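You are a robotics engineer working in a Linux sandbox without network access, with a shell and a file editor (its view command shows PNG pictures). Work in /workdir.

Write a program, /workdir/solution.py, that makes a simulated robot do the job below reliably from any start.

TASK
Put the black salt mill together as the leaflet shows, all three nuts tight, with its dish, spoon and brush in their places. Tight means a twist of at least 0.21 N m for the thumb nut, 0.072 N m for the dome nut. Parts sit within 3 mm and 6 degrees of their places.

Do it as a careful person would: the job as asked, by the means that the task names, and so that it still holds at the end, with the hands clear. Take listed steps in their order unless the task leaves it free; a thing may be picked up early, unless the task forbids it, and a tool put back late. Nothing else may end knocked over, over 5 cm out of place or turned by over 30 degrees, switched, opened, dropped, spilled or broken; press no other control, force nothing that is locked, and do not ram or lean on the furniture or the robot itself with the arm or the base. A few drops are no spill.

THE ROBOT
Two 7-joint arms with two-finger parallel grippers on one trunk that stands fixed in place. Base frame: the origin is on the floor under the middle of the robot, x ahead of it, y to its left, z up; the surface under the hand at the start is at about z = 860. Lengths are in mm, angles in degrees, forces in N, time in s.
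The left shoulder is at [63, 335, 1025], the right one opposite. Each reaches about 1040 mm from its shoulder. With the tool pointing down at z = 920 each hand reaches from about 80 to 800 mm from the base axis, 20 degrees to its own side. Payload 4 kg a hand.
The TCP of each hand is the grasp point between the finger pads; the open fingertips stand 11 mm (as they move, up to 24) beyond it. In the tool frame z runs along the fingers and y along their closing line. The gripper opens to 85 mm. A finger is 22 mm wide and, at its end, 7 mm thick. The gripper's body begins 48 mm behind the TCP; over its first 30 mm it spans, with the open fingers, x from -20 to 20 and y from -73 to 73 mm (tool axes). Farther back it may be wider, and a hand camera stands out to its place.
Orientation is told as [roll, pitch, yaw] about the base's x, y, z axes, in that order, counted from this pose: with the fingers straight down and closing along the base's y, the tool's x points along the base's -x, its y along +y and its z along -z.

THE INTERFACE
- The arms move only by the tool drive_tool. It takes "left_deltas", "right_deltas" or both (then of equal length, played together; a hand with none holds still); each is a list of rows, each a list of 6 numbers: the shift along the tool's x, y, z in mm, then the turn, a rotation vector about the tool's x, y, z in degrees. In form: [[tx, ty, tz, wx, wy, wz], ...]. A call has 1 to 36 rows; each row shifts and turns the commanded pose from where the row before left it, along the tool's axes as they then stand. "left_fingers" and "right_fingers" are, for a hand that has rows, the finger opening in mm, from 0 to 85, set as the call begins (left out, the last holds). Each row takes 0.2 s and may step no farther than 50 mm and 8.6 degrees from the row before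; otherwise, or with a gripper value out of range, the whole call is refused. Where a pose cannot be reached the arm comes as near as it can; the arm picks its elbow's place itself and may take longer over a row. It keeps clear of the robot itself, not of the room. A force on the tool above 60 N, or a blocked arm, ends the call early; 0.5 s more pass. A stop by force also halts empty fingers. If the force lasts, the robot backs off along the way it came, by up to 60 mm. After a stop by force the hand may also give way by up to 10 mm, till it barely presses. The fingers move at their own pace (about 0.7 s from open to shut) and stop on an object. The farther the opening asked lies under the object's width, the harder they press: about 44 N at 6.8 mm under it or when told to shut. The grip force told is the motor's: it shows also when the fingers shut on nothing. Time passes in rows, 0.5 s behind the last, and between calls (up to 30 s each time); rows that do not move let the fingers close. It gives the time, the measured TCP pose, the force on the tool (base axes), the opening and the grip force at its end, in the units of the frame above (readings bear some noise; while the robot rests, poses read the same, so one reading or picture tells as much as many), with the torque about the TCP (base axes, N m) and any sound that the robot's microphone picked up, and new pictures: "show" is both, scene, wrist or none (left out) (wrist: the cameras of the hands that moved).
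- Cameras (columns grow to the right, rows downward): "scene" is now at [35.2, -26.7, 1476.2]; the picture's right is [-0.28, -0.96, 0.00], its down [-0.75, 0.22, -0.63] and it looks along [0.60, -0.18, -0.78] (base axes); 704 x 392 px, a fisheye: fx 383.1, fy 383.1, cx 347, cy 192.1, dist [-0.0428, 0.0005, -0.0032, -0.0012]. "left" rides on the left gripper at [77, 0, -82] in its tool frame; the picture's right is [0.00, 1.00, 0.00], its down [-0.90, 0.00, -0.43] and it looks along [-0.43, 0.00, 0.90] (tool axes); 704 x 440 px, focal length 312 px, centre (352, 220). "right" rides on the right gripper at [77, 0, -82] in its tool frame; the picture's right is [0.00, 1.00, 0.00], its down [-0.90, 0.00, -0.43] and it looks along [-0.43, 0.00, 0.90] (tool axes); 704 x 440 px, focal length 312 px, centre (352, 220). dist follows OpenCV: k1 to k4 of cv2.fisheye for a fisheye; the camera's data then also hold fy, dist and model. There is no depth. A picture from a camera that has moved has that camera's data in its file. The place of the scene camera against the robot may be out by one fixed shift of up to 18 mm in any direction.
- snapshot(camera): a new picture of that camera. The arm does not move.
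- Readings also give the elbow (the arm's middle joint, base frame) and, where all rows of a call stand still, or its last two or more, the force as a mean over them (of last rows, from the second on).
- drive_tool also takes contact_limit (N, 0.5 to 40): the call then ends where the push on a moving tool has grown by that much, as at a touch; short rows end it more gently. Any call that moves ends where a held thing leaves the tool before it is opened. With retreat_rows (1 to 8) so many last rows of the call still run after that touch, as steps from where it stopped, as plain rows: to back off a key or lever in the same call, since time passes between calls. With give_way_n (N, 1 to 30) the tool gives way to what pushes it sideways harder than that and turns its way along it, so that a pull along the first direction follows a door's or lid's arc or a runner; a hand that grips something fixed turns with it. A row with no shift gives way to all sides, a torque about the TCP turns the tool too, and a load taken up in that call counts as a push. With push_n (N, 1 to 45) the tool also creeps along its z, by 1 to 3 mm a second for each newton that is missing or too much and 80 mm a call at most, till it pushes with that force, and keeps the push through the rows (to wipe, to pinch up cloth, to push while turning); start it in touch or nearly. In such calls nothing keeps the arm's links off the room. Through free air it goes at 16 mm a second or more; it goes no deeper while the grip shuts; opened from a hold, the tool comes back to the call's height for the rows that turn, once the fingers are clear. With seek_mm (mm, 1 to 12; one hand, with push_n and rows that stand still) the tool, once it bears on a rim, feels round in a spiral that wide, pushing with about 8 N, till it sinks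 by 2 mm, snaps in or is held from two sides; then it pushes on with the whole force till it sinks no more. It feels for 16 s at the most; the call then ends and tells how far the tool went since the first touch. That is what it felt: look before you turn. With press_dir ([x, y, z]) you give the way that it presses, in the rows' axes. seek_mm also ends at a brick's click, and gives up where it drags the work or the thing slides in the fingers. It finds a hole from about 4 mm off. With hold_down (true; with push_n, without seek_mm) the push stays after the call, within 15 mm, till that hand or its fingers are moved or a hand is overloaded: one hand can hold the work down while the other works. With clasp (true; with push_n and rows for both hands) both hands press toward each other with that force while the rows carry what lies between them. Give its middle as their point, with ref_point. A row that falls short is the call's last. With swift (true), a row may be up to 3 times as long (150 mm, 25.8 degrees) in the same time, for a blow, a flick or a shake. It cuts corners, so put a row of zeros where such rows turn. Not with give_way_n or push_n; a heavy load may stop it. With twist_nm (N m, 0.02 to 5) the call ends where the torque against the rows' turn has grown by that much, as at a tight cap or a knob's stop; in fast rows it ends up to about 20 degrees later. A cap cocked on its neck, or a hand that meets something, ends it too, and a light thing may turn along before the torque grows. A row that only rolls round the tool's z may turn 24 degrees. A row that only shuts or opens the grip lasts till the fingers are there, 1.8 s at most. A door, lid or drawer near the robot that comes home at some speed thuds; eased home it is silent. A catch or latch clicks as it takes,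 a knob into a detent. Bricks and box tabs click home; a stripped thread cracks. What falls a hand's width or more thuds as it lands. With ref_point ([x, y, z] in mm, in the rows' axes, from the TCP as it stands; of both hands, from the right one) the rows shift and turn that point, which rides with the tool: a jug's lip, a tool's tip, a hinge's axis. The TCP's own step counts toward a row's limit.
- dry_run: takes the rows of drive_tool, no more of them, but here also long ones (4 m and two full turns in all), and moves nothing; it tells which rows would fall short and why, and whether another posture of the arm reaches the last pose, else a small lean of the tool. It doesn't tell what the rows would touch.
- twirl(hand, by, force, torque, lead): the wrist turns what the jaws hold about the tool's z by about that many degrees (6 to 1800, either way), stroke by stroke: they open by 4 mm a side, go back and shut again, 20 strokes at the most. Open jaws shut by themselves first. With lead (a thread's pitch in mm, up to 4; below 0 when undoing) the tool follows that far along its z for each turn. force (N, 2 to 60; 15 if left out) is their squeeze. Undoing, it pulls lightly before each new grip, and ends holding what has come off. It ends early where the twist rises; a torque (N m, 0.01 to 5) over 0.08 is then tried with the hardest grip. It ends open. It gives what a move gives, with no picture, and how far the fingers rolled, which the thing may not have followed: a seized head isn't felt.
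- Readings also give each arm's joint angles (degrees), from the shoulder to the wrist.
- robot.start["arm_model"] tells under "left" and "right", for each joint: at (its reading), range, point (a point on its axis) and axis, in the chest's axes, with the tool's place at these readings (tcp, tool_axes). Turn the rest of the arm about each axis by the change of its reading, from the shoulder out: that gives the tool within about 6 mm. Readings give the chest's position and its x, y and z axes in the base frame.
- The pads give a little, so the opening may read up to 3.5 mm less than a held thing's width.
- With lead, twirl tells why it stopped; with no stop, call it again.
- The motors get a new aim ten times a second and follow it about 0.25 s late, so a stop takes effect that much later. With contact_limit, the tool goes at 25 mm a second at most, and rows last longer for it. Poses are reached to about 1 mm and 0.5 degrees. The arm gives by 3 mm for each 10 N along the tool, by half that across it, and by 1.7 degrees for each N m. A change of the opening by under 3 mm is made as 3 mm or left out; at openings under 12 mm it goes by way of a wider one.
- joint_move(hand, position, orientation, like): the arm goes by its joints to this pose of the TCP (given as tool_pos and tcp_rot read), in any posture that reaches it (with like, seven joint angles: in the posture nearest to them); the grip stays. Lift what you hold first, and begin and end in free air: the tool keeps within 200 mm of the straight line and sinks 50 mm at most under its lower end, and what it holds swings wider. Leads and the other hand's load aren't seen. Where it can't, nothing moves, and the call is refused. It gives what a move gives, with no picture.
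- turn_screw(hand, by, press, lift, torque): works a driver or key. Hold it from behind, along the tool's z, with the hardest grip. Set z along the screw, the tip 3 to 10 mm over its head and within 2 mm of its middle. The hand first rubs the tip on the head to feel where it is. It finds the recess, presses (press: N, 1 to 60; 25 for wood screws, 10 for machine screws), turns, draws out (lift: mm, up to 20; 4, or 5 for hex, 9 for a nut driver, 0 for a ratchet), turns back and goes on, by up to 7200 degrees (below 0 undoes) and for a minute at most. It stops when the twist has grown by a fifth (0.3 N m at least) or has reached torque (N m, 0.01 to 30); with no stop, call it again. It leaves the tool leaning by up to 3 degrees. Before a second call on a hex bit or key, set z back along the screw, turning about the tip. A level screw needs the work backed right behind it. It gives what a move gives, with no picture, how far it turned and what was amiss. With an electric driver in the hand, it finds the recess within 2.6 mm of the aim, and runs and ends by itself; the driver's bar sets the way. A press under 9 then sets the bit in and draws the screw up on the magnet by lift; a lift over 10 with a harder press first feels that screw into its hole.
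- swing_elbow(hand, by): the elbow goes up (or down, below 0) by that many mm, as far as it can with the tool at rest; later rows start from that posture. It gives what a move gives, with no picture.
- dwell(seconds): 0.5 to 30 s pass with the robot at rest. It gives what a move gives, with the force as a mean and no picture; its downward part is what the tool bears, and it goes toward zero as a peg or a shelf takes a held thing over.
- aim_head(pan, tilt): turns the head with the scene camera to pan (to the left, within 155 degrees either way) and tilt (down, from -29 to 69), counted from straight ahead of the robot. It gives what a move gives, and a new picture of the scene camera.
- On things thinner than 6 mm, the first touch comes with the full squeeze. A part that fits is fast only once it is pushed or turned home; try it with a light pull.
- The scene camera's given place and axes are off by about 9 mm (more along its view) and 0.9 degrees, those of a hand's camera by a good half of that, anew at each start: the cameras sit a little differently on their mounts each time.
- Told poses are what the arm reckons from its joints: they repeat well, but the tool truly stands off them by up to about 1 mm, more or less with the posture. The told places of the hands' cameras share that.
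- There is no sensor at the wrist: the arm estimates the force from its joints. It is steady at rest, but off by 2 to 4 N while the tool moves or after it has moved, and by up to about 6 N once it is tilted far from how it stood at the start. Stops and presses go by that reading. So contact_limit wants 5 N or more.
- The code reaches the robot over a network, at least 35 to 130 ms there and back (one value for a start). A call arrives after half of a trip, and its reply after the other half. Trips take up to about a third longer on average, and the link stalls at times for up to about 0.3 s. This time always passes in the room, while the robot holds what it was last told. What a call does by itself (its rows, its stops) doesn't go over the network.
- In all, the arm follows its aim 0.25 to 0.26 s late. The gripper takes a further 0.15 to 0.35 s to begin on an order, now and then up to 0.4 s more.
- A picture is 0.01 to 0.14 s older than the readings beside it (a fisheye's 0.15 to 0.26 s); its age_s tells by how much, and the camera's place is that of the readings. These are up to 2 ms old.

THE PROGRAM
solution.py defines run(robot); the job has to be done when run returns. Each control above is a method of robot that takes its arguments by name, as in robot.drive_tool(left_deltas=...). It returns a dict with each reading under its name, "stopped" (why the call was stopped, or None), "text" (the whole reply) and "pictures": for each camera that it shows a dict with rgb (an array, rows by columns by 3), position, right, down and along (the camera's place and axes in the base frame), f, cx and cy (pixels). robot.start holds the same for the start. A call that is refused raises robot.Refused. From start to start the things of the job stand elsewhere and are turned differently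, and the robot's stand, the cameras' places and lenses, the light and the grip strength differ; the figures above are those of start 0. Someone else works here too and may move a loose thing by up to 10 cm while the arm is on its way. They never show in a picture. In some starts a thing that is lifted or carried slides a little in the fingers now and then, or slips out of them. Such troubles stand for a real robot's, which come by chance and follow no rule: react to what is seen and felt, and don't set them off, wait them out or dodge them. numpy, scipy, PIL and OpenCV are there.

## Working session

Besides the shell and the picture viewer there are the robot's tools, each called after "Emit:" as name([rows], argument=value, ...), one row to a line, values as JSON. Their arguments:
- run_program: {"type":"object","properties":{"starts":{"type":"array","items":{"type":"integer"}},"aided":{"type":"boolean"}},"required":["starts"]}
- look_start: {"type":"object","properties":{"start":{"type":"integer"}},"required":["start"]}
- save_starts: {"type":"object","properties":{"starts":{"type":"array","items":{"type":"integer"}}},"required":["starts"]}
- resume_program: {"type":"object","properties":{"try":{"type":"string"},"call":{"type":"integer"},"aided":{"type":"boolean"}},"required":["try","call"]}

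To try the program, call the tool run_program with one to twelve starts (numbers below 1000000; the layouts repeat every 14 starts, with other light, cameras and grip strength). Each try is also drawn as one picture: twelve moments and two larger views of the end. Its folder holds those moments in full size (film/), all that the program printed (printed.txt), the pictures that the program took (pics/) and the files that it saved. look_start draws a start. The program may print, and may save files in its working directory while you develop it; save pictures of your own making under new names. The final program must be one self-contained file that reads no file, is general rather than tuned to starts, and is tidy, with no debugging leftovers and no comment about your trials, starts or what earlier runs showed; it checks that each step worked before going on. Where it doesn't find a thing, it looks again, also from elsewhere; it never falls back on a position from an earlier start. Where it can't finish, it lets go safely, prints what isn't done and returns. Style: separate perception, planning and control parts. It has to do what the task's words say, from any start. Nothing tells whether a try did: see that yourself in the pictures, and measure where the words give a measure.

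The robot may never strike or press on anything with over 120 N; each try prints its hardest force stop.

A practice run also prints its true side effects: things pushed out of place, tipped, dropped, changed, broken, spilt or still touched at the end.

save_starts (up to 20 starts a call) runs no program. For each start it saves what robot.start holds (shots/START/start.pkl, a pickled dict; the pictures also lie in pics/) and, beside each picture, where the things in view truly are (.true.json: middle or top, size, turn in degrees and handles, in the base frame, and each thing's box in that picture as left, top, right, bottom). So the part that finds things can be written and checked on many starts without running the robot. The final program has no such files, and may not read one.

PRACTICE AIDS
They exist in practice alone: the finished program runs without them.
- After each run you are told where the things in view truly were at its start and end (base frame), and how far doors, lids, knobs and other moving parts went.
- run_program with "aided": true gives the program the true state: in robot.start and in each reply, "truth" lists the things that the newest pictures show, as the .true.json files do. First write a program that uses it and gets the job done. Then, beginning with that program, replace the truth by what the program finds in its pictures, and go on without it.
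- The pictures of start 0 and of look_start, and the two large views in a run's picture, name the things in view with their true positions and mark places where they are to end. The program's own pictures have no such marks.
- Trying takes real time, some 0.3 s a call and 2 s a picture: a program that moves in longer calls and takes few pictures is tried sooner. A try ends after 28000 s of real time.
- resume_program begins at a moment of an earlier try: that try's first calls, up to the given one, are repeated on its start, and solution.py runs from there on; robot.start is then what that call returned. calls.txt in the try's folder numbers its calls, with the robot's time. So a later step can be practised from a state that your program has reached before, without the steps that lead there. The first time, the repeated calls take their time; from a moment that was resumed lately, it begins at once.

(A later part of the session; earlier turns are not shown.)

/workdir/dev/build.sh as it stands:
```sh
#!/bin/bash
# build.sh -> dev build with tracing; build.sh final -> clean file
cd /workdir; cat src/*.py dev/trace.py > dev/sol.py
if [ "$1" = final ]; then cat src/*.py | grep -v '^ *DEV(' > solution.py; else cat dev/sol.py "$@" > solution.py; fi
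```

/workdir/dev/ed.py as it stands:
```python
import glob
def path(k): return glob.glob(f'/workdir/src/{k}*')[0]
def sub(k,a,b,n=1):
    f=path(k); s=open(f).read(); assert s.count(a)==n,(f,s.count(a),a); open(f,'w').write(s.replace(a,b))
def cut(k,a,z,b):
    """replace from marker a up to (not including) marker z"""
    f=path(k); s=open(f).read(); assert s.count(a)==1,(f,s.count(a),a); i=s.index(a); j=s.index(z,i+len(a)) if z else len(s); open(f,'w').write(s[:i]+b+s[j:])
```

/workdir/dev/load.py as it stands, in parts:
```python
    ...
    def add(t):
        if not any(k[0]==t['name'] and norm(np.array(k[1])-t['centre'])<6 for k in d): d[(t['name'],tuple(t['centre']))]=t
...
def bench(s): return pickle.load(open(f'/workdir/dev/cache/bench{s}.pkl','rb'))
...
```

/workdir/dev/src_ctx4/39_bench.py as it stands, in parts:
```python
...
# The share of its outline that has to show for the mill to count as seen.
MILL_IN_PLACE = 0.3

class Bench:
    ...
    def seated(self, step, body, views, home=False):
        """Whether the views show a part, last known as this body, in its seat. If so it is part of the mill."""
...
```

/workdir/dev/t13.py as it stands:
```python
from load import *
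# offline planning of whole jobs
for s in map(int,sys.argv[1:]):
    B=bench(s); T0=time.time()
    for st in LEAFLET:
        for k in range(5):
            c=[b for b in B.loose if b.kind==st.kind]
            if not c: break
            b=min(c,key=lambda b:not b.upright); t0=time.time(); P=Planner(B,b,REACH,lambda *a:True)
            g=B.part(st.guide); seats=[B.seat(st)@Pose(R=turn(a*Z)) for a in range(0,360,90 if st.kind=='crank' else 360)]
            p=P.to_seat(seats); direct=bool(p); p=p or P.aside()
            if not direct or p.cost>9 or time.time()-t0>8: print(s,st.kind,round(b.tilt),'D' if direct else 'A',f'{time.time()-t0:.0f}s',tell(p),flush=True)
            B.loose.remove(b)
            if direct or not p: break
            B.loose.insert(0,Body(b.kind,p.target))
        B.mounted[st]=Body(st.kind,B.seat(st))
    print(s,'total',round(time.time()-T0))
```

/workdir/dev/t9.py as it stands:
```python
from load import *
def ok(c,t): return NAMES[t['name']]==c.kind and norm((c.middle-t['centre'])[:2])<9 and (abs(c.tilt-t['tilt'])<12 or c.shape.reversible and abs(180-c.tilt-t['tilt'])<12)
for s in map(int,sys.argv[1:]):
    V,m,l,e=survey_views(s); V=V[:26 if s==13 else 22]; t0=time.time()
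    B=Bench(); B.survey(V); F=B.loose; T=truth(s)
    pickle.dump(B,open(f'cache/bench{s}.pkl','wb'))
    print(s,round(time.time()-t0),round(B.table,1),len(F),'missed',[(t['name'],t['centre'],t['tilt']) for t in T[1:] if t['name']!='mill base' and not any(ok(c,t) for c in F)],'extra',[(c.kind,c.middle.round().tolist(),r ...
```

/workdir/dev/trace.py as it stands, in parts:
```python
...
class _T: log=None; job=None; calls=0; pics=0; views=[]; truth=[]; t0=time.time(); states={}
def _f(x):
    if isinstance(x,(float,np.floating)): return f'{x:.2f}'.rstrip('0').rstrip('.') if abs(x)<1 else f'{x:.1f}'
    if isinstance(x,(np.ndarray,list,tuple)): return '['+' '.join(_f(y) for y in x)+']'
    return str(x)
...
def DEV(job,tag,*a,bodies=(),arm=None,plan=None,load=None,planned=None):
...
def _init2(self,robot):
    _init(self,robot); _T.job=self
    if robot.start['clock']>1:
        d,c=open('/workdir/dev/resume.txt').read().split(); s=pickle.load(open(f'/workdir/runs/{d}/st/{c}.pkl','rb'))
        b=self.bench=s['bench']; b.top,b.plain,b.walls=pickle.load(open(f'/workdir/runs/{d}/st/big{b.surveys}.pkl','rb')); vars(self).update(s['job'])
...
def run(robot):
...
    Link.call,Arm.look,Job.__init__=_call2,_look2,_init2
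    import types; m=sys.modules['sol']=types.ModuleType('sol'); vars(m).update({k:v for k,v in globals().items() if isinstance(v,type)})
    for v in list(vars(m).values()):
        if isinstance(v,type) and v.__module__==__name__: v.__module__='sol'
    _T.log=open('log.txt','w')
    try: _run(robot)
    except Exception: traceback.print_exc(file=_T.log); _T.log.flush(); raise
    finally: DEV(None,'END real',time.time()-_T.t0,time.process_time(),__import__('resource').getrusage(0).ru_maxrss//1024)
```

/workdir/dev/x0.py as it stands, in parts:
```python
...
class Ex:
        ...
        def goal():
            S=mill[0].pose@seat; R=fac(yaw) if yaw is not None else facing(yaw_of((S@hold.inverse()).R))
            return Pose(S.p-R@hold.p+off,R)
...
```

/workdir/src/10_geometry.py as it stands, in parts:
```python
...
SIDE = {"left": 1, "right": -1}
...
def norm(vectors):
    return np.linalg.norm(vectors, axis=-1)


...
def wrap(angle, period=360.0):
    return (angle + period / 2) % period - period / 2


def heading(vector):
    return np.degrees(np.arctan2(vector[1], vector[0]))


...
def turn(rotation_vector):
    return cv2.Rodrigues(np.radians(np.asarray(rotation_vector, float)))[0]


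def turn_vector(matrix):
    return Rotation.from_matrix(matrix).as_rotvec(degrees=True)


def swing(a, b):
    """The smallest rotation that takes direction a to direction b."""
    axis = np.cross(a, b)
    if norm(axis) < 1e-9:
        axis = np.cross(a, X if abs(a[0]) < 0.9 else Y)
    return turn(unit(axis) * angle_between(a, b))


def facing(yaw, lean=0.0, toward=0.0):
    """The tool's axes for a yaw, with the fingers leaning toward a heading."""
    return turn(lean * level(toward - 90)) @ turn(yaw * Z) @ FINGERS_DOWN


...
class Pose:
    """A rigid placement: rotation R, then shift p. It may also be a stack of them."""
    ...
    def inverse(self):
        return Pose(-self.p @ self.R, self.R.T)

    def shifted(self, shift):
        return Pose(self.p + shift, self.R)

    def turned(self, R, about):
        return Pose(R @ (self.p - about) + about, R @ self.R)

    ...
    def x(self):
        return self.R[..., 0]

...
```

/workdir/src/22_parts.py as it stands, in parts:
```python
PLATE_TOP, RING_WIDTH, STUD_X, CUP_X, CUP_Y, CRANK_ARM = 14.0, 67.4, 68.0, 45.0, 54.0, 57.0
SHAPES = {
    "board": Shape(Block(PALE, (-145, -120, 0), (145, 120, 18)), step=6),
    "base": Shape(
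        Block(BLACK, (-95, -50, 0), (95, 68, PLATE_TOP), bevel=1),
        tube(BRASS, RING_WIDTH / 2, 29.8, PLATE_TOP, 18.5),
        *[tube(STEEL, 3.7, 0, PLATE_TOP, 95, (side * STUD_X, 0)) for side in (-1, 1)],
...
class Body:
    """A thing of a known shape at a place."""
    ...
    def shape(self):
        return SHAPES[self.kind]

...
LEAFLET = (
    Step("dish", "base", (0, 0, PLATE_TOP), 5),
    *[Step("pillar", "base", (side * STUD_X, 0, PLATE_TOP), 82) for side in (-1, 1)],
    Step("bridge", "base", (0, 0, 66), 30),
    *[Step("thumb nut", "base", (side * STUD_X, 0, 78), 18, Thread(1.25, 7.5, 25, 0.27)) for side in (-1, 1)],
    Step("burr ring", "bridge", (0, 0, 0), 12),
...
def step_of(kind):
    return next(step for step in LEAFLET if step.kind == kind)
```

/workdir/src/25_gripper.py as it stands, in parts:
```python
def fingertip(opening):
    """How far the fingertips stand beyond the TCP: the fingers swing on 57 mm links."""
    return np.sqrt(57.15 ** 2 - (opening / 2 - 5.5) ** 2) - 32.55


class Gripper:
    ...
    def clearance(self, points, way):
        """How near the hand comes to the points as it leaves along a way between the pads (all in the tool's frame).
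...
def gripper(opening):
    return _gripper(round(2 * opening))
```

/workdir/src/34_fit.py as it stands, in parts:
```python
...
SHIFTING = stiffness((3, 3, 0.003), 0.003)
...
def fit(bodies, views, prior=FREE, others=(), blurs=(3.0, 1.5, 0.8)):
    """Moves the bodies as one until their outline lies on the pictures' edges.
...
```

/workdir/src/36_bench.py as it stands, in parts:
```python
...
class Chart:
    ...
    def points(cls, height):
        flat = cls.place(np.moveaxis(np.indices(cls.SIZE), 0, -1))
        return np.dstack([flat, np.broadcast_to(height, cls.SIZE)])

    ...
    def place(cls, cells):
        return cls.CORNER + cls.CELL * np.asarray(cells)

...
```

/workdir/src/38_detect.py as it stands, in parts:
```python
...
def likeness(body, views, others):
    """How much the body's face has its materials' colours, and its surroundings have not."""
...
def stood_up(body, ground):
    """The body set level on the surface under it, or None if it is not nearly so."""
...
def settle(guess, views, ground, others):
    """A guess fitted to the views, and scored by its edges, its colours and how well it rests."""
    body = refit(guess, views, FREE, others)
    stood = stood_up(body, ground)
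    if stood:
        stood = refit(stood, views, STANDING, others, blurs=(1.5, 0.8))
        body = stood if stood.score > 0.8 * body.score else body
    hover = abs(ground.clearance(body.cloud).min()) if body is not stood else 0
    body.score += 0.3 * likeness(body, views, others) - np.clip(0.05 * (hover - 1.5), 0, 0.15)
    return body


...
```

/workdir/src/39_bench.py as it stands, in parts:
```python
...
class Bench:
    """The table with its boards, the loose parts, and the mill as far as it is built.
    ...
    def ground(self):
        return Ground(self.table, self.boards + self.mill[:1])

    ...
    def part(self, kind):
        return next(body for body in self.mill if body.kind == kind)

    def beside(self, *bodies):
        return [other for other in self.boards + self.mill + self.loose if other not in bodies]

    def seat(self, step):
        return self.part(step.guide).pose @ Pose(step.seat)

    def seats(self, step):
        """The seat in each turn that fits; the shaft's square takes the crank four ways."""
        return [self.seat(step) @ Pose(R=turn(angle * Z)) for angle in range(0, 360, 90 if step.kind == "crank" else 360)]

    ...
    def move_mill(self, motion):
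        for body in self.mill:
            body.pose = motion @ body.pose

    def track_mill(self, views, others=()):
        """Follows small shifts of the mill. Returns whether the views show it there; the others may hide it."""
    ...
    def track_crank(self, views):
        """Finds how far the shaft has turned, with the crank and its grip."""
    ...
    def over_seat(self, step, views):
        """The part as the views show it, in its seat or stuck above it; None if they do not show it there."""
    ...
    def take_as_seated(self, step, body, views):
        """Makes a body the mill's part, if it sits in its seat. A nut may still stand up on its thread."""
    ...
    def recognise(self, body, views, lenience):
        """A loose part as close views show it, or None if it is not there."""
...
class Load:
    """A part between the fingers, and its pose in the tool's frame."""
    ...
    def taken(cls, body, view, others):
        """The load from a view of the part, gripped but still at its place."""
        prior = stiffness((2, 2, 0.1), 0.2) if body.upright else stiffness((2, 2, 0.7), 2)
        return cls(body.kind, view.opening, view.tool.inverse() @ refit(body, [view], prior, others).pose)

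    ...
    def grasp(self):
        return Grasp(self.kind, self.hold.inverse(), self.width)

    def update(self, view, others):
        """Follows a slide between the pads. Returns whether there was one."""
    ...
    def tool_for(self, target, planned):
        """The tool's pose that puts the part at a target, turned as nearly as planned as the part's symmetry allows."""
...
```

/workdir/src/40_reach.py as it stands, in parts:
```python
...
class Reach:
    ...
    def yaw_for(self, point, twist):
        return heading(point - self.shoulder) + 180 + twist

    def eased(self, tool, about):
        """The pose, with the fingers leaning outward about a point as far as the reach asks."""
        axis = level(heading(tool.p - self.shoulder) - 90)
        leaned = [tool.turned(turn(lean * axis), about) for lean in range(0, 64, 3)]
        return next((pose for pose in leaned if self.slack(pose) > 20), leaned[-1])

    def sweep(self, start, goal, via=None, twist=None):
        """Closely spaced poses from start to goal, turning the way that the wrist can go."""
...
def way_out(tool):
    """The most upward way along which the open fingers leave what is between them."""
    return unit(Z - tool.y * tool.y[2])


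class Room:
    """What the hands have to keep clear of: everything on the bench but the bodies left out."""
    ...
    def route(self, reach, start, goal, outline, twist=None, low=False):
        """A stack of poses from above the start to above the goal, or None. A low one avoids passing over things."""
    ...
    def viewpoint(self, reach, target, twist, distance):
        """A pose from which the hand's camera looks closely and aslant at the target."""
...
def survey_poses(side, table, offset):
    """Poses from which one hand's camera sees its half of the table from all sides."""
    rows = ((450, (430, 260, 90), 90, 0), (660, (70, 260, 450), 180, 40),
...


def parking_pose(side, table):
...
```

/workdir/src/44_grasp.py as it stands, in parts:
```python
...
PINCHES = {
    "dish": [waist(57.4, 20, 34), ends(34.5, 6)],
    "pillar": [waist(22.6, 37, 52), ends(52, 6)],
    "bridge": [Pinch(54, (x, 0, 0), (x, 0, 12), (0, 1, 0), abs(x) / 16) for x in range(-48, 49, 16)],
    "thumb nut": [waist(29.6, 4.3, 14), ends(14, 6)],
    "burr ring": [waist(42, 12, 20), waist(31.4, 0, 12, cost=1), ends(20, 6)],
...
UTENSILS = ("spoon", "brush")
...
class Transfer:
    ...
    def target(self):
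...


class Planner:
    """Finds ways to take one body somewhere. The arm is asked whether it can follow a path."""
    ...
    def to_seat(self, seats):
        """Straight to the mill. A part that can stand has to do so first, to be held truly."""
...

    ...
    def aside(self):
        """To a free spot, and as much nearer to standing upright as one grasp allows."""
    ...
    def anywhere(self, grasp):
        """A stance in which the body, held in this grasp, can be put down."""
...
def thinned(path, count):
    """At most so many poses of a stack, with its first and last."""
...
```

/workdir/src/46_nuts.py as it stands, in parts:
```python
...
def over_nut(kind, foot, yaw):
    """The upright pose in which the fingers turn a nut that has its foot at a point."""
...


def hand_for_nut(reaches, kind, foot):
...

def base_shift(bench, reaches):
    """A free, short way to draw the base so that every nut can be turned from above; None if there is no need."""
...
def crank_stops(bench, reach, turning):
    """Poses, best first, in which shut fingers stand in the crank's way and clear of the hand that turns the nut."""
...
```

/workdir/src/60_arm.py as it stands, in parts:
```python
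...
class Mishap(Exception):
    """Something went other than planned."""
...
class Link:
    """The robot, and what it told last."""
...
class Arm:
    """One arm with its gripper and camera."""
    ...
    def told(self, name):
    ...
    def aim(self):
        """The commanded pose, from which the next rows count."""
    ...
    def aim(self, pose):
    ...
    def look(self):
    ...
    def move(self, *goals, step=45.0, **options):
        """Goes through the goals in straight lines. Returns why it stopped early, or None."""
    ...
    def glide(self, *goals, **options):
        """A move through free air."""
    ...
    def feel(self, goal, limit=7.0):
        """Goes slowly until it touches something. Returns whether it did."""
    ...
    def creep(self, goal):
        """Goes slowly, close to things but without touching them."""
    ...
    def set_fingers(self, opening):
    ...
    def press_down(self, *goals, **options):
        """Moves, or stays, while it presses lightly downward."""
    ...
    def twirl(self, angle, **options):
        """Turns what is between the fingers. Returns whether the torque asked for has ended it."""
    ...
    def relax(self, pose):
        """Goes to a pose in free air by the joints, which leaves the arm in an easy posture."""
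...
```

```bash
cd /workdir && cat > src/70_job.py <<'E'
# =============================================================================
# The job
# =============================================================================

class Job:
    """Builds the mill step by step. One hand works at a time, while the other waits aside."""

    TRIES = 8

    def __init__(self, robot):
        link = Link(robot)
        self.arms = {hand: Arm(link, hand) for hand in SIDE}
        self.reaches = [arm.reach for arm in self.arms.values()]
        self.bench = Bench()
        self.done = set()
        self.attempt = 0

    def run(self):
        if not self.bench.base:
            self.insist(self.survey)
        if not self.bench.mounted:
            self.insist(self.clear_around_base)
            self.insist(self.draw_base_near)
        for step in LEAFLET:
            if step not in self.done:
                self.insist(self.complete, step)
            if step.kind == "dome nut":
                self.insist(self.point_crank, -90, 50)
        self.insist(self.point_crank, 0, 4)
        for kind in ("grip", *UTENSILS):
            self.insist(self.complete, step_of(kind))

    def insist(self, action, *arguments):
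        """Repeats an action until it has gone as planned."""
        for self.attempt in range(self.TRIES):
            try:
                self.empty_hands()
                return action(*arguments)
            except Mishap as mishap:
                print(f"Trying again: {mishap}.")
                if isinstance(mishap, Slip):
                    self.bench.lost.append(mishap.body)
                DEV(self, "MISHAP", mishap)
        raise Mishap("too many tries")

    @property
    def lenience(self):
        """After several failed attempts, a fainter likeness has to do."""
        return np.interp(self.attempt, (1, 5), (1, 0.7))

    def complete(self, step):
        """Takes a step of the leaflet on from wherever it stands."""
        self.done.discard(step)
        if step not in self.bench.mounted:
            self.mount(step, self.locate(step.kind))
        self.check_seat(step)
        if step.thread:
            self.tighten(step)
        self.done.add(step)
        DEV(self, "DONE", bodies=[self.bench.mounted[step]])

    def finish(self):
        """Lets go of everything, takes the hands aside and tells what is not done."""
        with suppress(Mishap):
            self.empty_hands()
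        for arm in self.arms.values():
            with suppress(Mishap):
                if arm.load:
                    arm.feel(Pose((*arm.aim.p[:2], self.bench.table), arm.aim.R))
                    self.release(arm, arm.opening + 10)
            with suppress(Mishap):
                self.park(arm)
        undone = [step.kind for step in LEAFLET if step not in self.done]
        print(f"Not done: {', '.join(undone)}." if undone else "The mill is put together.")

    # ---- getting about

    def use(self, hand):
        """The arm of that hand, in an easy posture and with the other one out of its way."""
        for arm in self.arms.values():
            if arm.hand != hand or arm.awkward:
                self.park(arm)
        return self.arms[hand]

    def hand_for(self, point):
        """The hand that is at the point already, else the one whose shoulder is nearer."""
        return min(self.arms.values(),
                   key=lambda arm: (norm((arm.pose.p - point)[:2]) > 150, norm(arm.reach.shoulder - point))).hand

    def park(self, arm):
        pose = parking_pose(arm.side, Bench.NOMINAL_HEIGHT)
        if norm(arm.pose.p - pose.p) > 40:
            self.travel(arm, pose)
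        if arm.awkward:
            arm.relax(pose)

    def travel(self, arm, goal, opening=None):
        """Goes up, over everything, and ends above the goal."""
        outline = np.vstack([gripper(width).cloud for width in {arm.opening, opening or arm.opening}])
        outline = arm.load.grasp.outline if arm.load else outline
        room = Room(self.bench, arm.held)
        for last_try in (False, True):
            path = room.route(arm.reach, arm.aim, goal, outline, arm.twist, low=bool(arm.load))
            if path and arm.can_follow(thinned(path, 30)):
                break
            DEV(self, "NO ROUTE", arm.hand, bool(path), goal.p, arm.told("joint angles"))
            if last_try:
                raise Mishap(f"the {arm.hand} hand finds no way there")
            self.back_out(arm)
        arm.glide(path[0], step=15)
        arm.glide(*thinned(path, len(path.p) // 2 + 1)[1:], fingers=opening)

    def back_out(self, arm):
        """Rises as the reach allows and goes to wait in an easy posture."""
        risen = arm.aim
        while risen.p[2] < self.bench.table + 290:
            risen = risen.shifted(40 * Z)
            risen = arm.reach.eased(risen, risen.p)
            arm.move(risen)
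        arm.relax(parking_pose(arm.side, Bench.NOMINAL_HEIGHT))

    def can_follow(self, hand, poses):
        arm = self.use(hand)
        return arm.can_follow(thinned(arm.reach.sweep(arm.aim, poses[0], twist=arm.twist), 12)[1:] + poses[1:])

    # ---- looking

    def survey(self):
        """Looks over the whole table, each time from somewhat different places."""
        views, offset = [], (0, 30, -30)[self.bench.surveys % 3]
        for hand in SIDE:
            arm = self.use(hand)
            for pose in survey_poses(arm.side, self.bench.table, offset):
                self.travel(arm, arm.reach.eased(pose, pose.p), 85)
                views.append(arm.look())
        self.bench.survey(views)
        DEV(self, "SURVEY", self.bench.table, self.bench.missing, bodies=self.bench.beside())
        if not self.bench.base:
            raise Mishap("the base is not to be seen")

    def inspect(self, target, twists=(-100, 0, 100), distance=60):
        """Close views of a place from several sides, which differ from one attempt to the next."""
        arm, room, views = self.use(self.hand_for(target)), Room(self.bench), []
        for twist in sorted(np.add(twists, (0, 20, -20)[self.attempt % 3]), reverse=bool(arm.twist > 0)):
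            self.travel(arm, room.viewpoint(arm.reach, target, twist, distance), 85)
            views.append(arm.look())
        return views

    def look_around(self, lost):
        views = self.inspect(np.r_[lost.middle[:2], self.bench.table + 20], (-120, -40, 40, 120), 130)
        self.bench.search(lost, views, self.lenience)
        DEV(self, "SEARCH", lost.middle, bodies=[body for body in self.bench.loose if body.kind == lost.kind])

    def look_for_lost(self):
        while self.bench.lost:
            self.look_around(self.bench.lost.pop())

    def locate(self, kind, near=None):
        """A loose part of this kind, just seen from close by. If need be it is sought ever more widely."""
        def look_on_mill():
            self.look_around(Body(kind, self.bench.base.pose))

        for search in (self.look_for_lost, self.look_for_lost, self.survey, look_on_mill):
            search()
            known = [body for body in self.bench.loose if body.kind == kind]
            if known:
                body = min(known, key=lambda body: not body.upright if near is None else norm(body.middle - near))
                found = self.bench.recognise(body, self.inspect(body.middle), self.lenience)
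                DEV(self, "LOCATE", kind, bodies=[body] + ([found] if found else []))
                if found:
                    return found
        raise Mishap(f"the {kind} is not to be seen")

    def look_at_mill(self, target, twists=(-70, 70), unsure=()):
        """Views of a place on the mill, after making sure where the mill stands and how its crank points."""
        views = self.inspect(target, twists)
        if not self.bench.track_mill(views, {*unsure, *self.bench.rotor}):
            self.survey()
            raise Mishap("the mill is no longer where it was")
        if self.bench.rotor:
            self.bench.track_crank(views)
        return views

    # ---- handling

    def pick(self, body, plan):
        """Takes a loose part as planned. Returns the arm that then holds it."""
        arm, tool = self.use(plan.hand), plan.pick.tool
        DEV(self, "PLAN", body.kind, plan=plan)
        standoff = 25 * way_out(tool)
        self.travel(arm, tool.shifted(standoff), plan.pick.opening)
        for _ in range(2):
            motion, share = fit([body], [arm.look()], SHIFTING, self.bench.beside(body))
            DEV(self, "  pre", motion.p, share, body.score)
            if share < 0.2 * self.lenience ** 3:
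                raise Mishap(f"the {body.kind} is no longer where it was")
            arm.creep((motion @ tool).shifted(standoff))
        body.pose = motion @ body.pose
        arm.creep(motion @ tool)
        arm.set_fingers(plan.grasp.width - 10)
        DEV(self, "  gripped", arm.opening, plan.grasp.width, arm=arm)
        if abs(arm.opening - plan.grasp.width) > min(3.5, plan.grasp.width / 2):
            self.open_and_leave(arm, plan.pick.opening)
            raise Mishap(f"the fingers did not close on the {body.kind}")
        self.bench.loose.remove(body)
        if body.kind in UTENSILS and body.upright and body.pose.p[2] < self.bench.table + PLATE_TOP - 3:
            self.bench.holes[body.kind] = body.pose
        arm.load = Load.taken(body, arm.look(), self.bench.beside())
        DEV(self, "  taken", load=arm.load, planned=plan.grasp.tool.inverse())
        if arm.move(arm.aim.shifted(25 * Z), step=5, contact_limit=14 + 3 * self.attempt):
            self.bench.loose.append(self.release(arm, plan.pick.opening))
            raise Mishap(f"the {body.kind} does not come free")
        return arm

    def check_load(self, arm, view):
        """Takes note if the part has slid in the fingers."""
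        if arm.load.update(view, self.bench.mill):
            print(f"The {arm.load.kind} slid in the fingers.")

    def open_and_leave(self, arm, opening):
        arm.set_fingers(opening)
        arm.move(arm.aim.shifted(20 * way_out(arm.aim)), step=6)

    def release(self, arm, opening):
        """Eases off, lets go and rises. Returns the part as the fingers left it."""
        arm.move(Pose((*arm.aim.p[:2], arm.pose.p[2]), arm.aim.R))
        body, arm.load = arm.held, None
        self.open_and_leave(arm, opening)
        return body

    def set_down(self, arm, target, stance):
        """Puts the held part on the table or a board, or into its hole there."""
        kind = arm.load.kind
        sunk = SHAPES[kind].sunk if Body(kind, target).upright and self.bench.holes.pop(kind, None) else 0
        self.travel(arm, stance.tool.shifted((sunk + 15) * Z))
        self.check_load(arm, arm.look())
        tool = arm.load.tool_for(target, stance.tool)
        arm.glide(Pose((*tool.p[:2], arm.aim.p[2]), tool.R))
        if sunk:
            self.insert(arm, tool, sunk)
        else:
            arm.feel(tool.shifted(-5 * Z))
        DEV(self, "  set down", arm.pose.p - tool.p, arm=arm)
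        body = self.release(arm, stance.opening)
        self.bench.loose.insert(0, stood_up(body, self.bench.ground) or body)

    def empty_hands(self):
        """Puts down what a hand still holds."""
        for arm in self.arms.values():
            if arm.load:
                stance = Planner(self.bench, arm.held, [arm.reach], self.can_follow).anywhere(arm.load.grasp)
                if not stance:
                    raise Mishap(f"there is no place to put the {arm.load.kind}")
                self.set_down(arm, stance.tool @ arm.load.hold, stance)

    def move_aside(self, body):
        """Puts a part on a free spot, upright if it can. Returns it as it is then seen."""
        plan = Planner(self.bench, body, self.reaches, self.can_follow).aside()
        if not plan:
            raise Mishap(f"the {body.kind} cannot be taken as it lies")
        self.set_down(self.pick(body, plan), plan.target, plan.place)
        return self.locate(body.kind, plan.target.p)

    def clear_around_base(self):
        """Tipped parts next to the base are stood up elsewhere while there is still room around them."""
        for body in list(self.bench.loose):
            if not body.upright and body.kind not in UTENSILS and norm(body.middle - self.bench.base.pose.p) < 170:
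                self.move_aside(self.locate(body.kind, body.middle))

    def draw_base_near(self):
        """Draws the base by its brass ring to where all three nuts can be turned from above."""
        self.look_at_mill(self.bench.base.pose.p)
        shift = base_shift(self.bench, self.reaches)
        DEV(self, "SHIFT", shift)
        if shift is not None:
            middle = self.bench.base.pose((0, 0, PLATE_TOP))
            arm = self.use(self.hand_for(middle))
            tool = min((Pose(middle + (fingertip(RING_WIDTH) + 1.2) * Z, facing(heading(shift) + side * 90))
                        for side in (-1, 1)), key=arm.reach.strain)
            self.travel(arm, arm.reach.eased(tool.shifted(90 * Z), tool.p + 70 * Z), RING_WIDTH + 7)
            arm.creep(tool)
            arm.set_fingers(RING_WIDTH - 4)
            arm.move(tool.shifted(shift), step=4, contact_limit=35)
            self.bench.move_mill(Pose((arm.pose.p - tool.p) * (1, 1, 0)))
            DEV(self, "  drawn", arm=arm)
            self.open_and_leave(arm, RING_WIDTH + 10)
            self.look_at_mill(self.bench.base.pose.p)

    # ---- mounting

    def mount(self, step, body):
        """Brings a loose part to its seat, by way of other places if it has to be turned or handed over."""
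        for _ in range(5):
            plan = Planner(self.bench, body, self.reaches, self.can_follow).to_seat(self.bench.seats(step))
            if plan:
                break
            body = self.move_aside(body)
        else:
            raise Mishap(f"the {step.kind} cannot be brought to the mill")
        arm = self.pick(body, plan)
        try:
            self.insert(arm, self.hover(arm, step, plan), step.entry, step.run)
            self.bench.mounted[step] = self.release(arm, plan.place.opening)
        except Slip as slip:
            if norm((slip.body.pose.p - self.bench.seat(step).p)[:2]) > 15:
                raise
            print(f"Over its place, {slip}.")
            self.bench.mounted[step] = slip.body

    def hover(self, arm, step, plan):
        """Lines the held part up just over its seat. Returns the tool's pose with the part seated."""
        within = self.bench.seat(step).inverse() @ plan.target
        self.travel(arm, plan.place.tool.shifted((step.entry + 15) * Z))
        for height in (step.entry + 5, step.entry + 3):
            view = arm.look()
            self.check_load(arm, view)
            if not self.bench.track_mill([view], [arm.held]):
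                self.empty_hands()
                self.look_at_mill(self.bench.seat(step).p)
                raise Mishap("the mill did not show under the hand")
            DEV(self, "  hover", bodies=[self.bench.base], arm=arm)
            tool = arm.load.tool_for(self.bench.seat(step) @ within, plan.place.tool)
            arm.glide(Pose((*tool.p[:2], arm.aim.p[2]), tool.R), step=10)
            arm.creep(tool.shifted(height * Z))
        return tool

    def insert(self, arm, tool, entry, run=0):
        """Lowers the held part until the tool is at a pose, and feels for the way in where it catches."""
        def height():
            return arm.pose.p[2] - tool.p[2] - run

        for radius in (2.5, 2.5, 4, None):
            arm.feel(Pose((*arm.aim.p[:2], tool.p[2] - 4), arm.aim.R), 6)
            DEV(self, "  down", height(), arm.pose.p - tool.p, arm=arm)
            if height() < 2.5 or not radius:
                break
            arm.press_down(seek_mm=radius)
            DEV(self, "  seek", height(), arm.pose.p - tool.p, arm=arm)
            for angle in (12, -24, 42, -60, 78, -96) if arm.load.kind == "crank" else ():
                if 2.5 < height() < 12:
                    arm.press_down(arm.aim.turned(turn(angle * Z), (arm.aim @ arm.load.hold).p))
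                    DEV(self, "  wiggle", angle, height(), arm.pose.p - tool.p, arm=arm)
            if height() < 2.5:
                break
        if height() > max(entry / 2, 2.5):
            arm.glide(arm.aim.shifted(10 * Z), step=4)
            raise Mishap(f"the {arm.load.kind} did not go in")

    def check_seat(self, step):
        """Makes sure by looking that a part sits in its place. One that is stuck above it is put on anew."""
        for twists in ((-70, 70), (-115, 0, 115)):
            body = self.bench.mounted[step]
            views = self.look_at_mill(self.bench.seat(step).p + body.shape.middle * Z, twists, [body])
            seen = self.bench.over_seat(step, views)
            if seen and self.bench.take_as_seated(step, seen, views):
                return
        del self.bench.mounted[step]
        DEV(self, "UNSEATED", bodies=[seen or body])
        if seen:
            self.bench.loose.append(seen)
            self.mount(step, seen)
        else:
            self.bench.lost.append(body)
        raise Mishap(f"the {step.kind} did not sit in its place")

    # ---- nuts

    def nut_hand(self, step):
        return hand_for_nut(self.reaches, step.kind, self.bench.seat(step).p).hand

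    @contextmanager
    def fingers_at(self, arm, step):
        """Keeps the open fingers around a nut, from above. Gives the tool's pose for the nut run home."""
        def home():
            foot = self.bench.seat(step).p
            return over_nut(step.kind, foot, arm.reach.yaw_for(foot, 0))

        lift = self.bench.height(step) * Z
        above = home().shifted(lift + 50 * Z)
        self.travel(arm, arm.reach.eased(above, above.p - 20 * Z), PINCHES[step.kind][0].width + 16)
        if not self.bench.track_mill([arm.look()]):
            raise Mishap("the mill did not show under the hand")
        try:
            arm.creep(home().shifted(lift))
            yield home()
        finally:
            risen = arm.aim.shifted(40 * Z)
            arm.move(arm.reach.eased(risen, risen.p - 20 * Z), step=8)

    @contextmanager
    def crank_blocked(self, step):
        """Keeps the other hand's shut fingers in the crank's way, if the nut would turn the shaft along."""
        if step.guide != "shaft":
            self.use(self.nut_hand(step))
            yield
            return
        arm = next(arm for arm in self.arms.values() if arm.hand != self.nut_hand(step))
        for tool in crank_stops(self.bench, arm.reach, over_nut(step.kind, self.bench.seat(step).p, 0))[:25]:
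            outside = tool.shifted(-50 * tool.z)
            if self.can_follow(arm.hand, [outside.shifted(50 * Z), outside, tool]):
                break
        else:
            raise Mishap("no hand can hold the crank")
        self.travel(arm, outside, 0)
        arm.creep(outside)
        try:
            arm.creep(tool)
            DEV(self, "  block", tool.p, tool.z, tool.x, arm=arm)
            yield
        finally:
            arm.move(outside, step=8)

    def tighten(self, step):
        """Turns a nut tight and sees that it is home. If it is not, it is backed off and turned down anew."""
        arm, thread = self.arms[self.nut_hand(step)], step.thread
        for jammed in (False, True):
            with self.crank_blocked(step), self.fingers_at(arm, step) as home:
                if jammed:
                    arm.twirl(-720, force=thread.squeeze, lead=-thread.pitch)
                    arm.set_fingers(PINCHES[step.kind][0].width + 16)
                tight = self.run_down(arm, thread, home)
            self.check_seat(step)
            DEV(self, "TIGHT", tight, self.bench.height(step), bodies=[self.bench.mounted[step]])
            if tight and self.bench.height(step) < 2.3:
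                return
        raise Mishap(f"the {step.kind} is not tight yet")

    def run_down(self, arm, thread, home):
        """Turns a nut until its torque has stopped it three times, then once more a little harder."""
        def stopped(angle, torque):
            met = arm.twirl(angle, force=thread.squeeze, torque=torque, lead=thread.pitch)
            arm.move(Pose(home.p + 2 * Z, swing(arm.aim.z, -Z) @ arm.aim.R))
            return met

        stops = 0
        for _ in range(10):
            stops = stops + 1 if stopped(60 if stops else 1800, thread.torque) else max(stops - 1, 0)
            if stops == 3:
                stopped(30, 1.4 * thread.torque)
                return True
        return False

    def point_crank(self, bearing, leeway):
        """Turns the crank to a bearing on the mill, by the dome nut and the way that keeps it tight."""
        step = step_of("dome nut")
        for _ in range(4):
            self.look_at_mill(self.bench.seat(step).p)
            wrong = wrap(heading(self.bench.part("crank").pose.x) - heading(self.bench.base.pose.x) - bearing)
            DEV(self, "POINT", bearing, wrong)
            if abs(wrong) < leeway:
                return
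            arm = self.use(self.nut_hand(step))
            with self.fingers_at(arm, step):
                arm.twirl(wrong if wrong > 6 else wrong + 360, force=step.thread.squeeze)
        raise Mishap("the crank does not point the right way")


def run(robot):
    job = Job(robot)
    try:
        job.run()
    except Mishap as mishap:
        print(f"Giving up: {mishap}.")
    finally:
        job.finish()
E
python - <<'E'
import re
s=open('/workdir/dev/trace.py').read()
s=s.replace(""" seen-hold{_f(load.seen(m)-load.hold(m))} {_f(turn_vector(load.seen.R@load.hold.R.T)[1])}")""",'")')
s=s.replace("""        _T.states[_T.calls]=pickle.dumps((job.bench,{h:(x.lens,x.load,x._aim) for h,x in job.arms.items()},job.tight)) if False else None\n""","")
s=s.replace("""        for h,x in self.arms.items(): x.lens,x.load,x._aim=s['arms'][h]""","""        for h,x in self.arms.items(): x.lens,x.load,x._aim=s['arms'][h]; x.opening_asked=max(x.opening-10,0)""")
s=s.replace("""def run(robot):
""","""_survey=Bench.survey
def _survey2(self,views):
    import fcntl,ctypes,gc
    with open('/tmp/survey.lock','a') as f:
        fcntl.flock(f,fcntl.LOCK_EX); _survey(self,views)
        for v in views:
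            for k in('cues','gradients'): v.__dict__.pop(k,None)
        gc.collect(); ctypes.CDLL('libc.so.6').malloc_trim(0)
def run(robot):
    Bench.survey=_survey2
""")
open('/workdir/dev/trace.py','w').write('\n\n'+s.lstrip('\n'))
E
sed -i 's/MILL_IN_PLACE/IN_PLACE/g' src/*.py; dev/build.sh; python -m pyflakes dev/sol.py 2>&1 | head
export OMP_NUM_THREADS=1 OPENBLAS_NUM_THREADS=1; cd dev; (/usr/bin/time -f %MkB python t9.py 0 1 2 3 4 5 6 > /tmp/a.txt 2>&1 &  python t9.py 7 8 9 10 11 12 13 > /tmp/b.txt 2>&1; wait); cat /tmp/a.txt /tmp/b.txt
```

```text
python3.13: No module named pyflakes
bash: line 725: /usr/bin/time: No such file or directory
7 58 860.1 16 missed [] extra [] spoon yaw [1]
8 42 860.0 16 missed [] extra [] spoon yaw [0]
9 42 860.9 16 missed [] extra [('dome nut', [435.0, -250.0, 889.0], 0, 0.71)] spoon yaw [0]
10 43 860.6 16 missed [] extra [] spoon yaw [0]
11 46 860.4 16 missed [] extra [('dome nut', [631.0, -30.0, 859.0], 74, 0.73)] spoon yaw [0]
12 44 860.1 16 missed [] extra [] spoon yaw [-1]
13 47 860.4 16 missed [] extra [] spoon yaw [-1]
```

```bash
cd /workdir && export OMP_NUM_THREADS=1 OPENBLAS_NUM_THREADS=1 && python - <<'E'
import sys; sys.path.insert(0,'/workdir/dev')
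from ed import *
sub('70','''        if body.kind in UTENSILS and body.upright and body.pose.p[2] < self.bench.table + PLATE_TOP - 3:
            self.bench.holes[body.kind] = body.pose
''','''        if body.kind in UTENSILS and body.upright:
            self.bench.holes.setdefault(body.kind, body.pose)
''')
sub('38','''    hover = abs(ground.clearance(body.cloud).min()) if body is not stood else 0
    body.score += 0.3 * likeness(body, views, others) - np.clip(0.05 * (hover - 1.5), 0, 0.15)
''','''    hover = ground.clearance(body.cloud).min() if body is not stood else 0
    body.score += 0.3 * likeness(body, views, others) - np.clip(0.05 * (abs(hover) - 1.5), 0, 0.15)
    body.score *= ground.clearance(body.middle) > 0
''')
E
dev/build.sh; cd dev; (python t9.py 0 1 2 3  > /tmp/a.txt 2>&1 &  python t9.py 4 5 6 11 > /tmp/b.txt 2>&1; wait); cat /tmp/a.txt /tmp/b.txt
```

```text
0 49 859.9 16 missed [] extra [] spoon yaw [0]
1 49 860.0 16 missed [('thumb nut', [436.0, 338.0, 875.0], 90)] extra [('thumb nut', [877.0, -437.0, 870.0], 32, 0.3)] spoon yaw [-1]
2 53 859.4 16 missed [] extra [] spoon yaw [0]
3 55 859.6 16 missed [] extra [] spoon yaw [-1]
4 46 859.2 16 missed [] extra [('dome nut', [518.0, -191.0, 887.0], 0, 0.86)] spoon yaw [0]
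5 56 860.9 16 missed [] extra [] spoon yaw [1]
6 48 860.5 16 missed [] extra [] spoon yaw [0]
11 58 860.4 16 missed [] extra [('dome nut', [434.0, -436.0, 873.0], 19, 0.36)] spoon yaw [0]
```

```bash
cd /workdir/dev && export OMP_NUM_THREADS=1 OPENBLAS_NUM_THREADS=1; (timeout 560 python t13.py 0 1 2 3 4 5 6 > /tmp/a.txt 2>&1 &  timeout 560 python t13.py 7 8 9 10 11 12 13 > /tmp/b.txt 2>&1; wait); cat /tmp/a.txt /tmp/b.txt | cut -c1-170
```

```text
0 thumb nut 45 A 1s l w29.6 g4.2 | [548, 318, 890] l20 w[52, -20, -82] o16 c2.5 | [530, 158, 906] l-25 w[88, 14, -47] o16 c1.7 ->tilt0
0 burr ring 64 A 5s r w42 g3.0 | [788, -408, 895] l11 w[72, 2, 7] o16 c1.8 | [598, -363, 913] l9 w[75, 6, 134] o16 c2.7 ->tilt66
0 burr ring 66 A 1s r w42 g3.0 | [593, -357, 912] l26 w[36, -22, -48] o16 c1.7 | [580, -374, 905] l-40 w[100, 26, -68] o16 c2.8 ->tilt0
0 hopper 91 A 2s r w50.4 g1.7 | [620, -254, 893] l54 w[86, 48, 83] o16 c5.5 | [580, -360, 928] l-35 w[97, -24, 67] o16 c2.3 ->tilt0
0 spoon 0 D 9s l w4.3 g1.6 | [595, 274, 968] l15 w[67, -15, -73] o16 c1.1 | [658, -35, 978] l15 w[78, -11, -37] o16 c1.7 ->tilt0
0 brush 0 A 19s r w17.6 g2.3 | [588, 210, 961] l70 w[42, -68, -38] o16 c7.6 | [540, -397, 907] l-20 w[39, 17, -128] o16 c3.3 ->tilt90
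0 brush 90 A 7s r w17.6 g2.0 | [545, -393, 908] l0 w[58, 0, 48] o16 c0.0 | [549, -335, 908] l0 w[58, 0, -48] o16 c0.0 ->tilt90
0 brush 90 A 8s r w17.6 g2.0 | [549, -335, 908] l0 w[58, 0, -48] o16 c0.0 | [549, -335, 908] l0 w[58, 0, -48] o16 c0.0 ->tilt90
0 brush 90 A 7s r w17.6 g2.0 | [549, -335, 908] l0 w[58, 0, -48] o16 c0.0 | [549, -335, 908] l0 w[58, 0, -48] o16 c0.0 ->tilt90
0 brush 90 A 7s r w17.6 g2.0 | [549, -335, 908] l0 w[58, 0, -48] o16 c0.0 | [549, -335, 908] l0 w[58, 0, -48] o16 c0.0 ->tilt90
0 total 81
1 pillar 89 A 1s l w22.6 g1.8 | [566, 428, 887] l-36 w[77, -31, 80] o16 c3.1 | [670, 441, 915] l55 w[99, -49, -71] o16 c5.3 ->tilt0
1 thumb nut 32 A 1s r w29.6 g4.3 | [871, -437, 891] l29 w[47, -6, -25] o16 c3.4 | [595, -548, 883] l60 w[94, 51, 80] o16 c6.1 ->tilt0
1 burr ring 64 A 1s r w42 g3.0 | [673, -416, 893] l-29 w[92, 26, -86] o16 c2.8 | [593, -537, 887] l35 w[26, 30, 49] o16 c2.7 ->tilt0
1 spoon 0 D 9s l w4.3 g2.7 | [627, 316, 976] l5 w[77, 5, 84] o16 c0.8 | [580, -77, 985] l5 w[87, -3, -37] o16 c1.3 ->tilt0
1 total 31
2 dish 30 A 1s l w57.4 g1.8 | [462, 394, 907] l-20 w[62, -18, 70] o16 c1.3 | [526, 210, 915] l10 w[43, 0, 0] o16 c0.7 ->tilt0
2 thumb nut 45 A 1s l w29.6 g4.2 | [547, 380, 889] l-20 w[65, -18, 76] o16 c2.0 | [548, 208, 905] l25 w[33, 21, 49] o16 c1.7 ->tilt0
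2 thumb nut 180 A 1s l w29.6 g10.5 | [687, 391, 882] l60 w[71, -58, -67] o16 c6.2 | [560, 197, 908] l-30 w[98, 16, -49] o16 c2.1 ->tilt90
2 thumb nut 90 A 1s l w29.6 g4.4 | [543, 224, 906] l-35 w[24, -31, 126] o16 c4.8 | [552, 196, 901] l55 w[101, 39, 98] o16 c5.6 ->tilt0
2 spoon 0 D 10s l w4.3 g3.2 | [623, 309, 975] l10 w[76, 10, 83] o16 c1.1 | [595, -114, 986] l10 w[81, 1, 4] o16 c4.6 ->tilt0
2 total 34
3 pillar 91 A 2s l w22.6 g1.7 | [528, 437, 888] l-21 w[61, -19, 81] o16 c1.8 | [554, 300, 929] l70 w[102, -53, -88] o16 c7.1 ->tilt0
3 pillar 72 A 4s r w22.6 g5.0 | [734, 79, 901] l52 w[67, 51, 40] o16 c9.2 | [560, 34, 925] l-20 w[85, 19, -88] o16 c1.9 ->tilt0
3 bridge 0 D 5s l w54 g5.0 | [742, 311, 902] l10 w[84, 10, 78] o16 c2.6 | [664, -4, 951] l10 w[87, -9, -59] o16 c2.8 ->tilt180
3 thumb nut 180 A 1s l w29.6 g9.9 | [574, 425, 884] l55 w[106, -38, -99] o16 c5.5 | [563, 293, 907] l-35 w[102, 18, -50] o16 c2.5 ->tilt90
3 thumb nut 90 A 1s l w29.6 g4.5 | [540, 319, 905] l40 w[19, -37, -58] o16 c4.3 | [556, 294, 903] l-50 w[94, -37, 79] o16 c4.4 ->tilt0
3 burr ring 0 D 3s r w42 g7.9 | [745, -180, 915] l10 w[73, -5, -28] o16 c0.7 | [661, -6, 963] l10 w[75, 3, 13] o16 c0.8 ->tilt0
3 spoon 0 D 9s l w4.3 g1.5 | [663, 351, 964] l40 w[90, -38, -76] o16 c3.7 | [721, 49, 975] l40 w[81, -40, -50] o16 c5.2 ->tilt0
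3 brush 0 D 5s r w17.6 g3.5 | [662, 259, 966] l55 w[24, 36, 23] o16 c4.5 | [715, -69, 977] l55 w[65, 55, 47] o5 c8.9 ->tilt0
3 total 44
4 burr ring 0 D 3s r w42 g7.9 | [752, -170, 914] l10 w[72, -1, -6] o16 c0.7 | [521, 88, 963] l10 w[65, 0, 1] o16 c0.8 ->tilt0
4 crank 21 A 2s r w18 g4.4 | [439, -298, 890] l18 w[20, -6, 45] o16 c4.7 | [539, -440, 886] l-5 w[61, 4, -47] o16 c0.3 ->tilt0
4 total 26
5 pillar 90 A 1s l w22.6 g1.7 | [484, 409, 889] l-25 w[65, -21, 68] o16 c1.7 | [548, 193, 931] l65 w[97, 51, 87] o16 c6.7 ->tilt0
5 thumb nut 44 A 1s l w29.6 g4.7 | [515, 98, 893] l-9 w[65, 7, -61] o16 c0.8 | [548, 193, 907] l35 w[24, -31, -52] o16 c2.8 ->tilt0
5 thumb nut 180 A 1s r w29.6 g9.9 | [685, 73, 885] l55 w[68, 55, 48] o5 c7.5 | [536, 171, 908] l-35 w[71, 35, -120] o16 c6.2 ->tilt90
5 thumb nut 90 A 1s l w29.6 g4.5 | [520, 202, 906] l40 w[19, -37, -58] o16 c4.3 | [545, 175, 904] l-50 w[59, 48, -98] o16 c5.8 ->tilt0
5 spoon 0 D 12s l w4.3 g4.3 | [623, 328, 971] l15 w[78, 15, 89] o16 c1.7 | [611, -62, 981] l15 w[83, 14, 54] o5 c2.7 ->tilt0
5 total 32
6 shaft 99 A 1s r w9.8 g3.8 | [644, -174, 889] l-29 w[89, -25, 83] o9 c2.8 | [556, 168, 938] l70 w[48, -70, -48] o16 c7.7 ->tilt0
6 total 22
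7 pillar 90 A 2s r w22.6 g1.7 | [681, 26, 888] l-25 w[61, 22, -132] o16 c3.7 | [493, 31, 913] l65 w[99, -54, -78] o16 c6.5 ->tilt0
7 shaft 98 A 0s NONE
7 crank 19 A 3s r w18 g6.8 | [776, -441, 891] l21 w[71, -19, -23] o16 c3.8 | [558, -458, 906] l35 w[37, -34, -63] o16 c2.9 ->tilt0
7 grip 180 A 3s r w23.4 g12.1 | [660, -223, 885] l60 w[83, 56, 72] o9 c6.3 | [582, -287, 907] l-30 w[98, -17, 50] o16 c2.0 ->tilt90
7 grip 90 A 1s r w23.4 g3.4 | [562, -310, 907] l35 w[25, 31, 54] o16 c2.8 | [553, -455, 916] l-55 w[103, 39, -83] o16 c6.2 ->tilt0
7 spoon 0 D 9s l w4.3 g2.3 | [607, 290, 974] l-0 w[75, 0, 95] o16 c0.9 | [502, -98, 984] l0 w[85, 0, -82] o16 c0.4 ->tilt0
7 total 34
8 thumb nut 180 A 1s l w29.6 g9.6 | [505, 555, 885] l50 w[102, -32, -109] o16 c5.1 | [513, 466, 905] l-40 w[102, -19, 48] o16 c3.5 ->tilt90
8 thumb nut 90 A 1s l w29.6 g4.5 | [495, 434, 905] l40 w[17, 38, 61] o16 c4.4 | [507, 462, 902] l-50 w[103, -29, 64] o16 c3.8 ->tilt0
8 thumb nut 59 A 1s r w29.6 g4.5 | [415, 305, 891] l39 w[54, -36, -49] o16 c3.4 | [545, 188, 889] l-20 w[72, -19, 124] o16 c3.2 ->tilt0
8 spoon 0 D 9s l w4.3 g2.9 | [617, 474, 968] l10 w[73, 10, 73] o16 c0.8 | [658, 2, 979] l10 w[80, 6, 30] o5 c2.1 ->tilt0
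8 total 30
9 thumb nut 56 A 1s l w29.6 g4.5 | [364, 261, 894] l6 w[35, 2, 18] o9 c1.4 | [508, 222, 904] l-50 w[102, 29, -64] o16 c4.3 ->tilt0
9 spoon 0 D 8s l w4.3 g1.6 | [549, 342, 969] l5 w[67, -5, -83] o16 c0.8 | [522, 12, 979] l5 w[69, 1, 13] o9 c0.3 ->tilt0
9 total 25
10 burr ring 0 D 4s r w42 g7.9 | [796, -255, 916] l15 w[67, 0, -1] o16 c1.2 | [619, -65, 965] l15 w[57, 6, 20] o16 c1.1 ->tilt0
10 crank 87 A 4s r w72.8 g9.5 | [512, -310, 880] l-4 w[55, -2, 0] o12 c0.7 | [607, -300, 900] l0 w[63, 0, -44] o12 c0.0 ->tilt90
10 crank 90 A 2s r w72.8 g17.1 | [598, -292, 899] l-20 w[40, -16, 133] o12 c3.4 | [594, -285, 896] l70 w[37, -70, -75] o12 c7.8 ->tilt0
10 spoon 0 D 8s l w4.3 g1.6 | [644, 342, 969] l5 w[79, -5, -89] o16 c1.0 | [622, 5, 979] l5 w[81, -1, -13] o9 c0.3 ->tilt0
10 total 34
11 thumb nut 180 A 2s l w29.6 g10.5 | [413, 56, 883] l60 w[93, 42, 106] o16 c6.3 | [496, 139, 909] l-30 w[96, -11, 31] o16 c2.8 ->tilt90
11 thumb nut 90 A 1s r w29.6 g4.5 | [462, 136, 906] l-40 w[25, -34, 135] o16 c5.4 | [515, 233, 903] l50 w[28, -44, -42] o16 c4.6 ->tilt0
11 dome nut 19 A 1s r w21.4 g3.0 | [431, -434, 889] l14 w[27, -7, -27] o16 c1.0 | [602, -414, 905] l-5 w[72, 0, 0] o16 c0.3 ->tilt0
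11 spoon 0 D 8s l w4.3 g1.6 | [606, 312, 969] l5 w[73, -5, -84] o16 c0.8 | [536, 18, 979] l5 w[70, 0, 6] o9 c0.3 ->tilt0
11 total 31
12 dish 37 A 1s l w57.4 g1.8 | [435, 486, 908] l-17 w[60, -15, 70] o16 c1.1 | [572, 306, 916] l20 w[30, 0, 0] o16 c1.3 ->tilt0
12 pillar 90 A 1s l w22.6 g1.7 | [562, 165, 889] l-20 w[74, 17, -69] o16 c1.3 | [575, 288, 929] l70 w[104, 54, 84] o16 c7.1 ->tilt0
12 thumb nut 44 A 1s l w29.6 g4.6 | [417, 355, 892] l4 w[40, 0, 2] o16 c0.3 | [580, 297, 905] l-40 w[100, 26, -68] o16 c2.8 ->tilt0
12 thumb nut 45 A 1s l w29.6 g4.6 | [429, 250, 892] l5 w[40, 2, 18] o16 c0.3 | [580, 297, 905] l-40 w[100, 26, -68] o16 c2.8 ->tilt0
12 burr ring 0 D 3s r w42 g7.9 | [763, -219, 915] l10 w[72, -1, -6] o16 c0.8 | [562, 92, 964] l10 w[76, -8, -44] o16 c0.8 ->tilt0
12 hopper 25 A 1s r w50.4 g1.8 | [450, -144, 917] l5 w[50, -4, -43] o16 c0.3 | [650, -266, 929] l-20 w[94, -16, 66] o16 c1.3 ->tilt0
12 total 32
13 bridge 11 A 14s NONE
13 thumb nut 180 A 1s l w29.6 g11.0 | [602, 449, 882] l65 w[92, -55, -81] o16 c6.7 | [565, 467, 893] l-25 w[90, 14, -47] o16 c1.7 ->tilt90
13 thumb nut 90 A 1s l w29.6 g4.1 | [541, 480, 892] l-20 w[37, -16, 131] o16 c3.4 | [547, 491, 880] l70 w[99, -54, -89] o16 c7.2 ->tilt0
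13 burr ring 0 D 3s r w42 g7.9 | [792, -210, 915] l15 w[67, 0, -1] o16 c1.3 | [635, 10, 964] l15 w[78, -14, -55] o16 c1.1 ->tilt0
13 shaft 99 A 1s r w9.8 g10.5 | [702, -494, 890] l-41 w[83, 40, -87] o16 c6.9 | [608, -513, 921] l60 w[100, -51, -77] o16 c5.9 ->tilt0
13 hopper 90 A 4s r w50.4 g4.0 | [825, -127, 900] l-41 w[31, 25, -105] o5 c10.2 | [674, -287, 922] l60 w[104, 52, 69] o16 c5.8 ->tilt0
13 dome nut 93 A 1s r w21.4 g8.8 | [657, -436, 888] l-28 w[57, -28, 112] o16 c3.5 | [594, -527, 883] l65 w[100, 53, 79] o16 c6.5 ->tilt0
13 spoon 0 A 15s NONE
13 total 51
```

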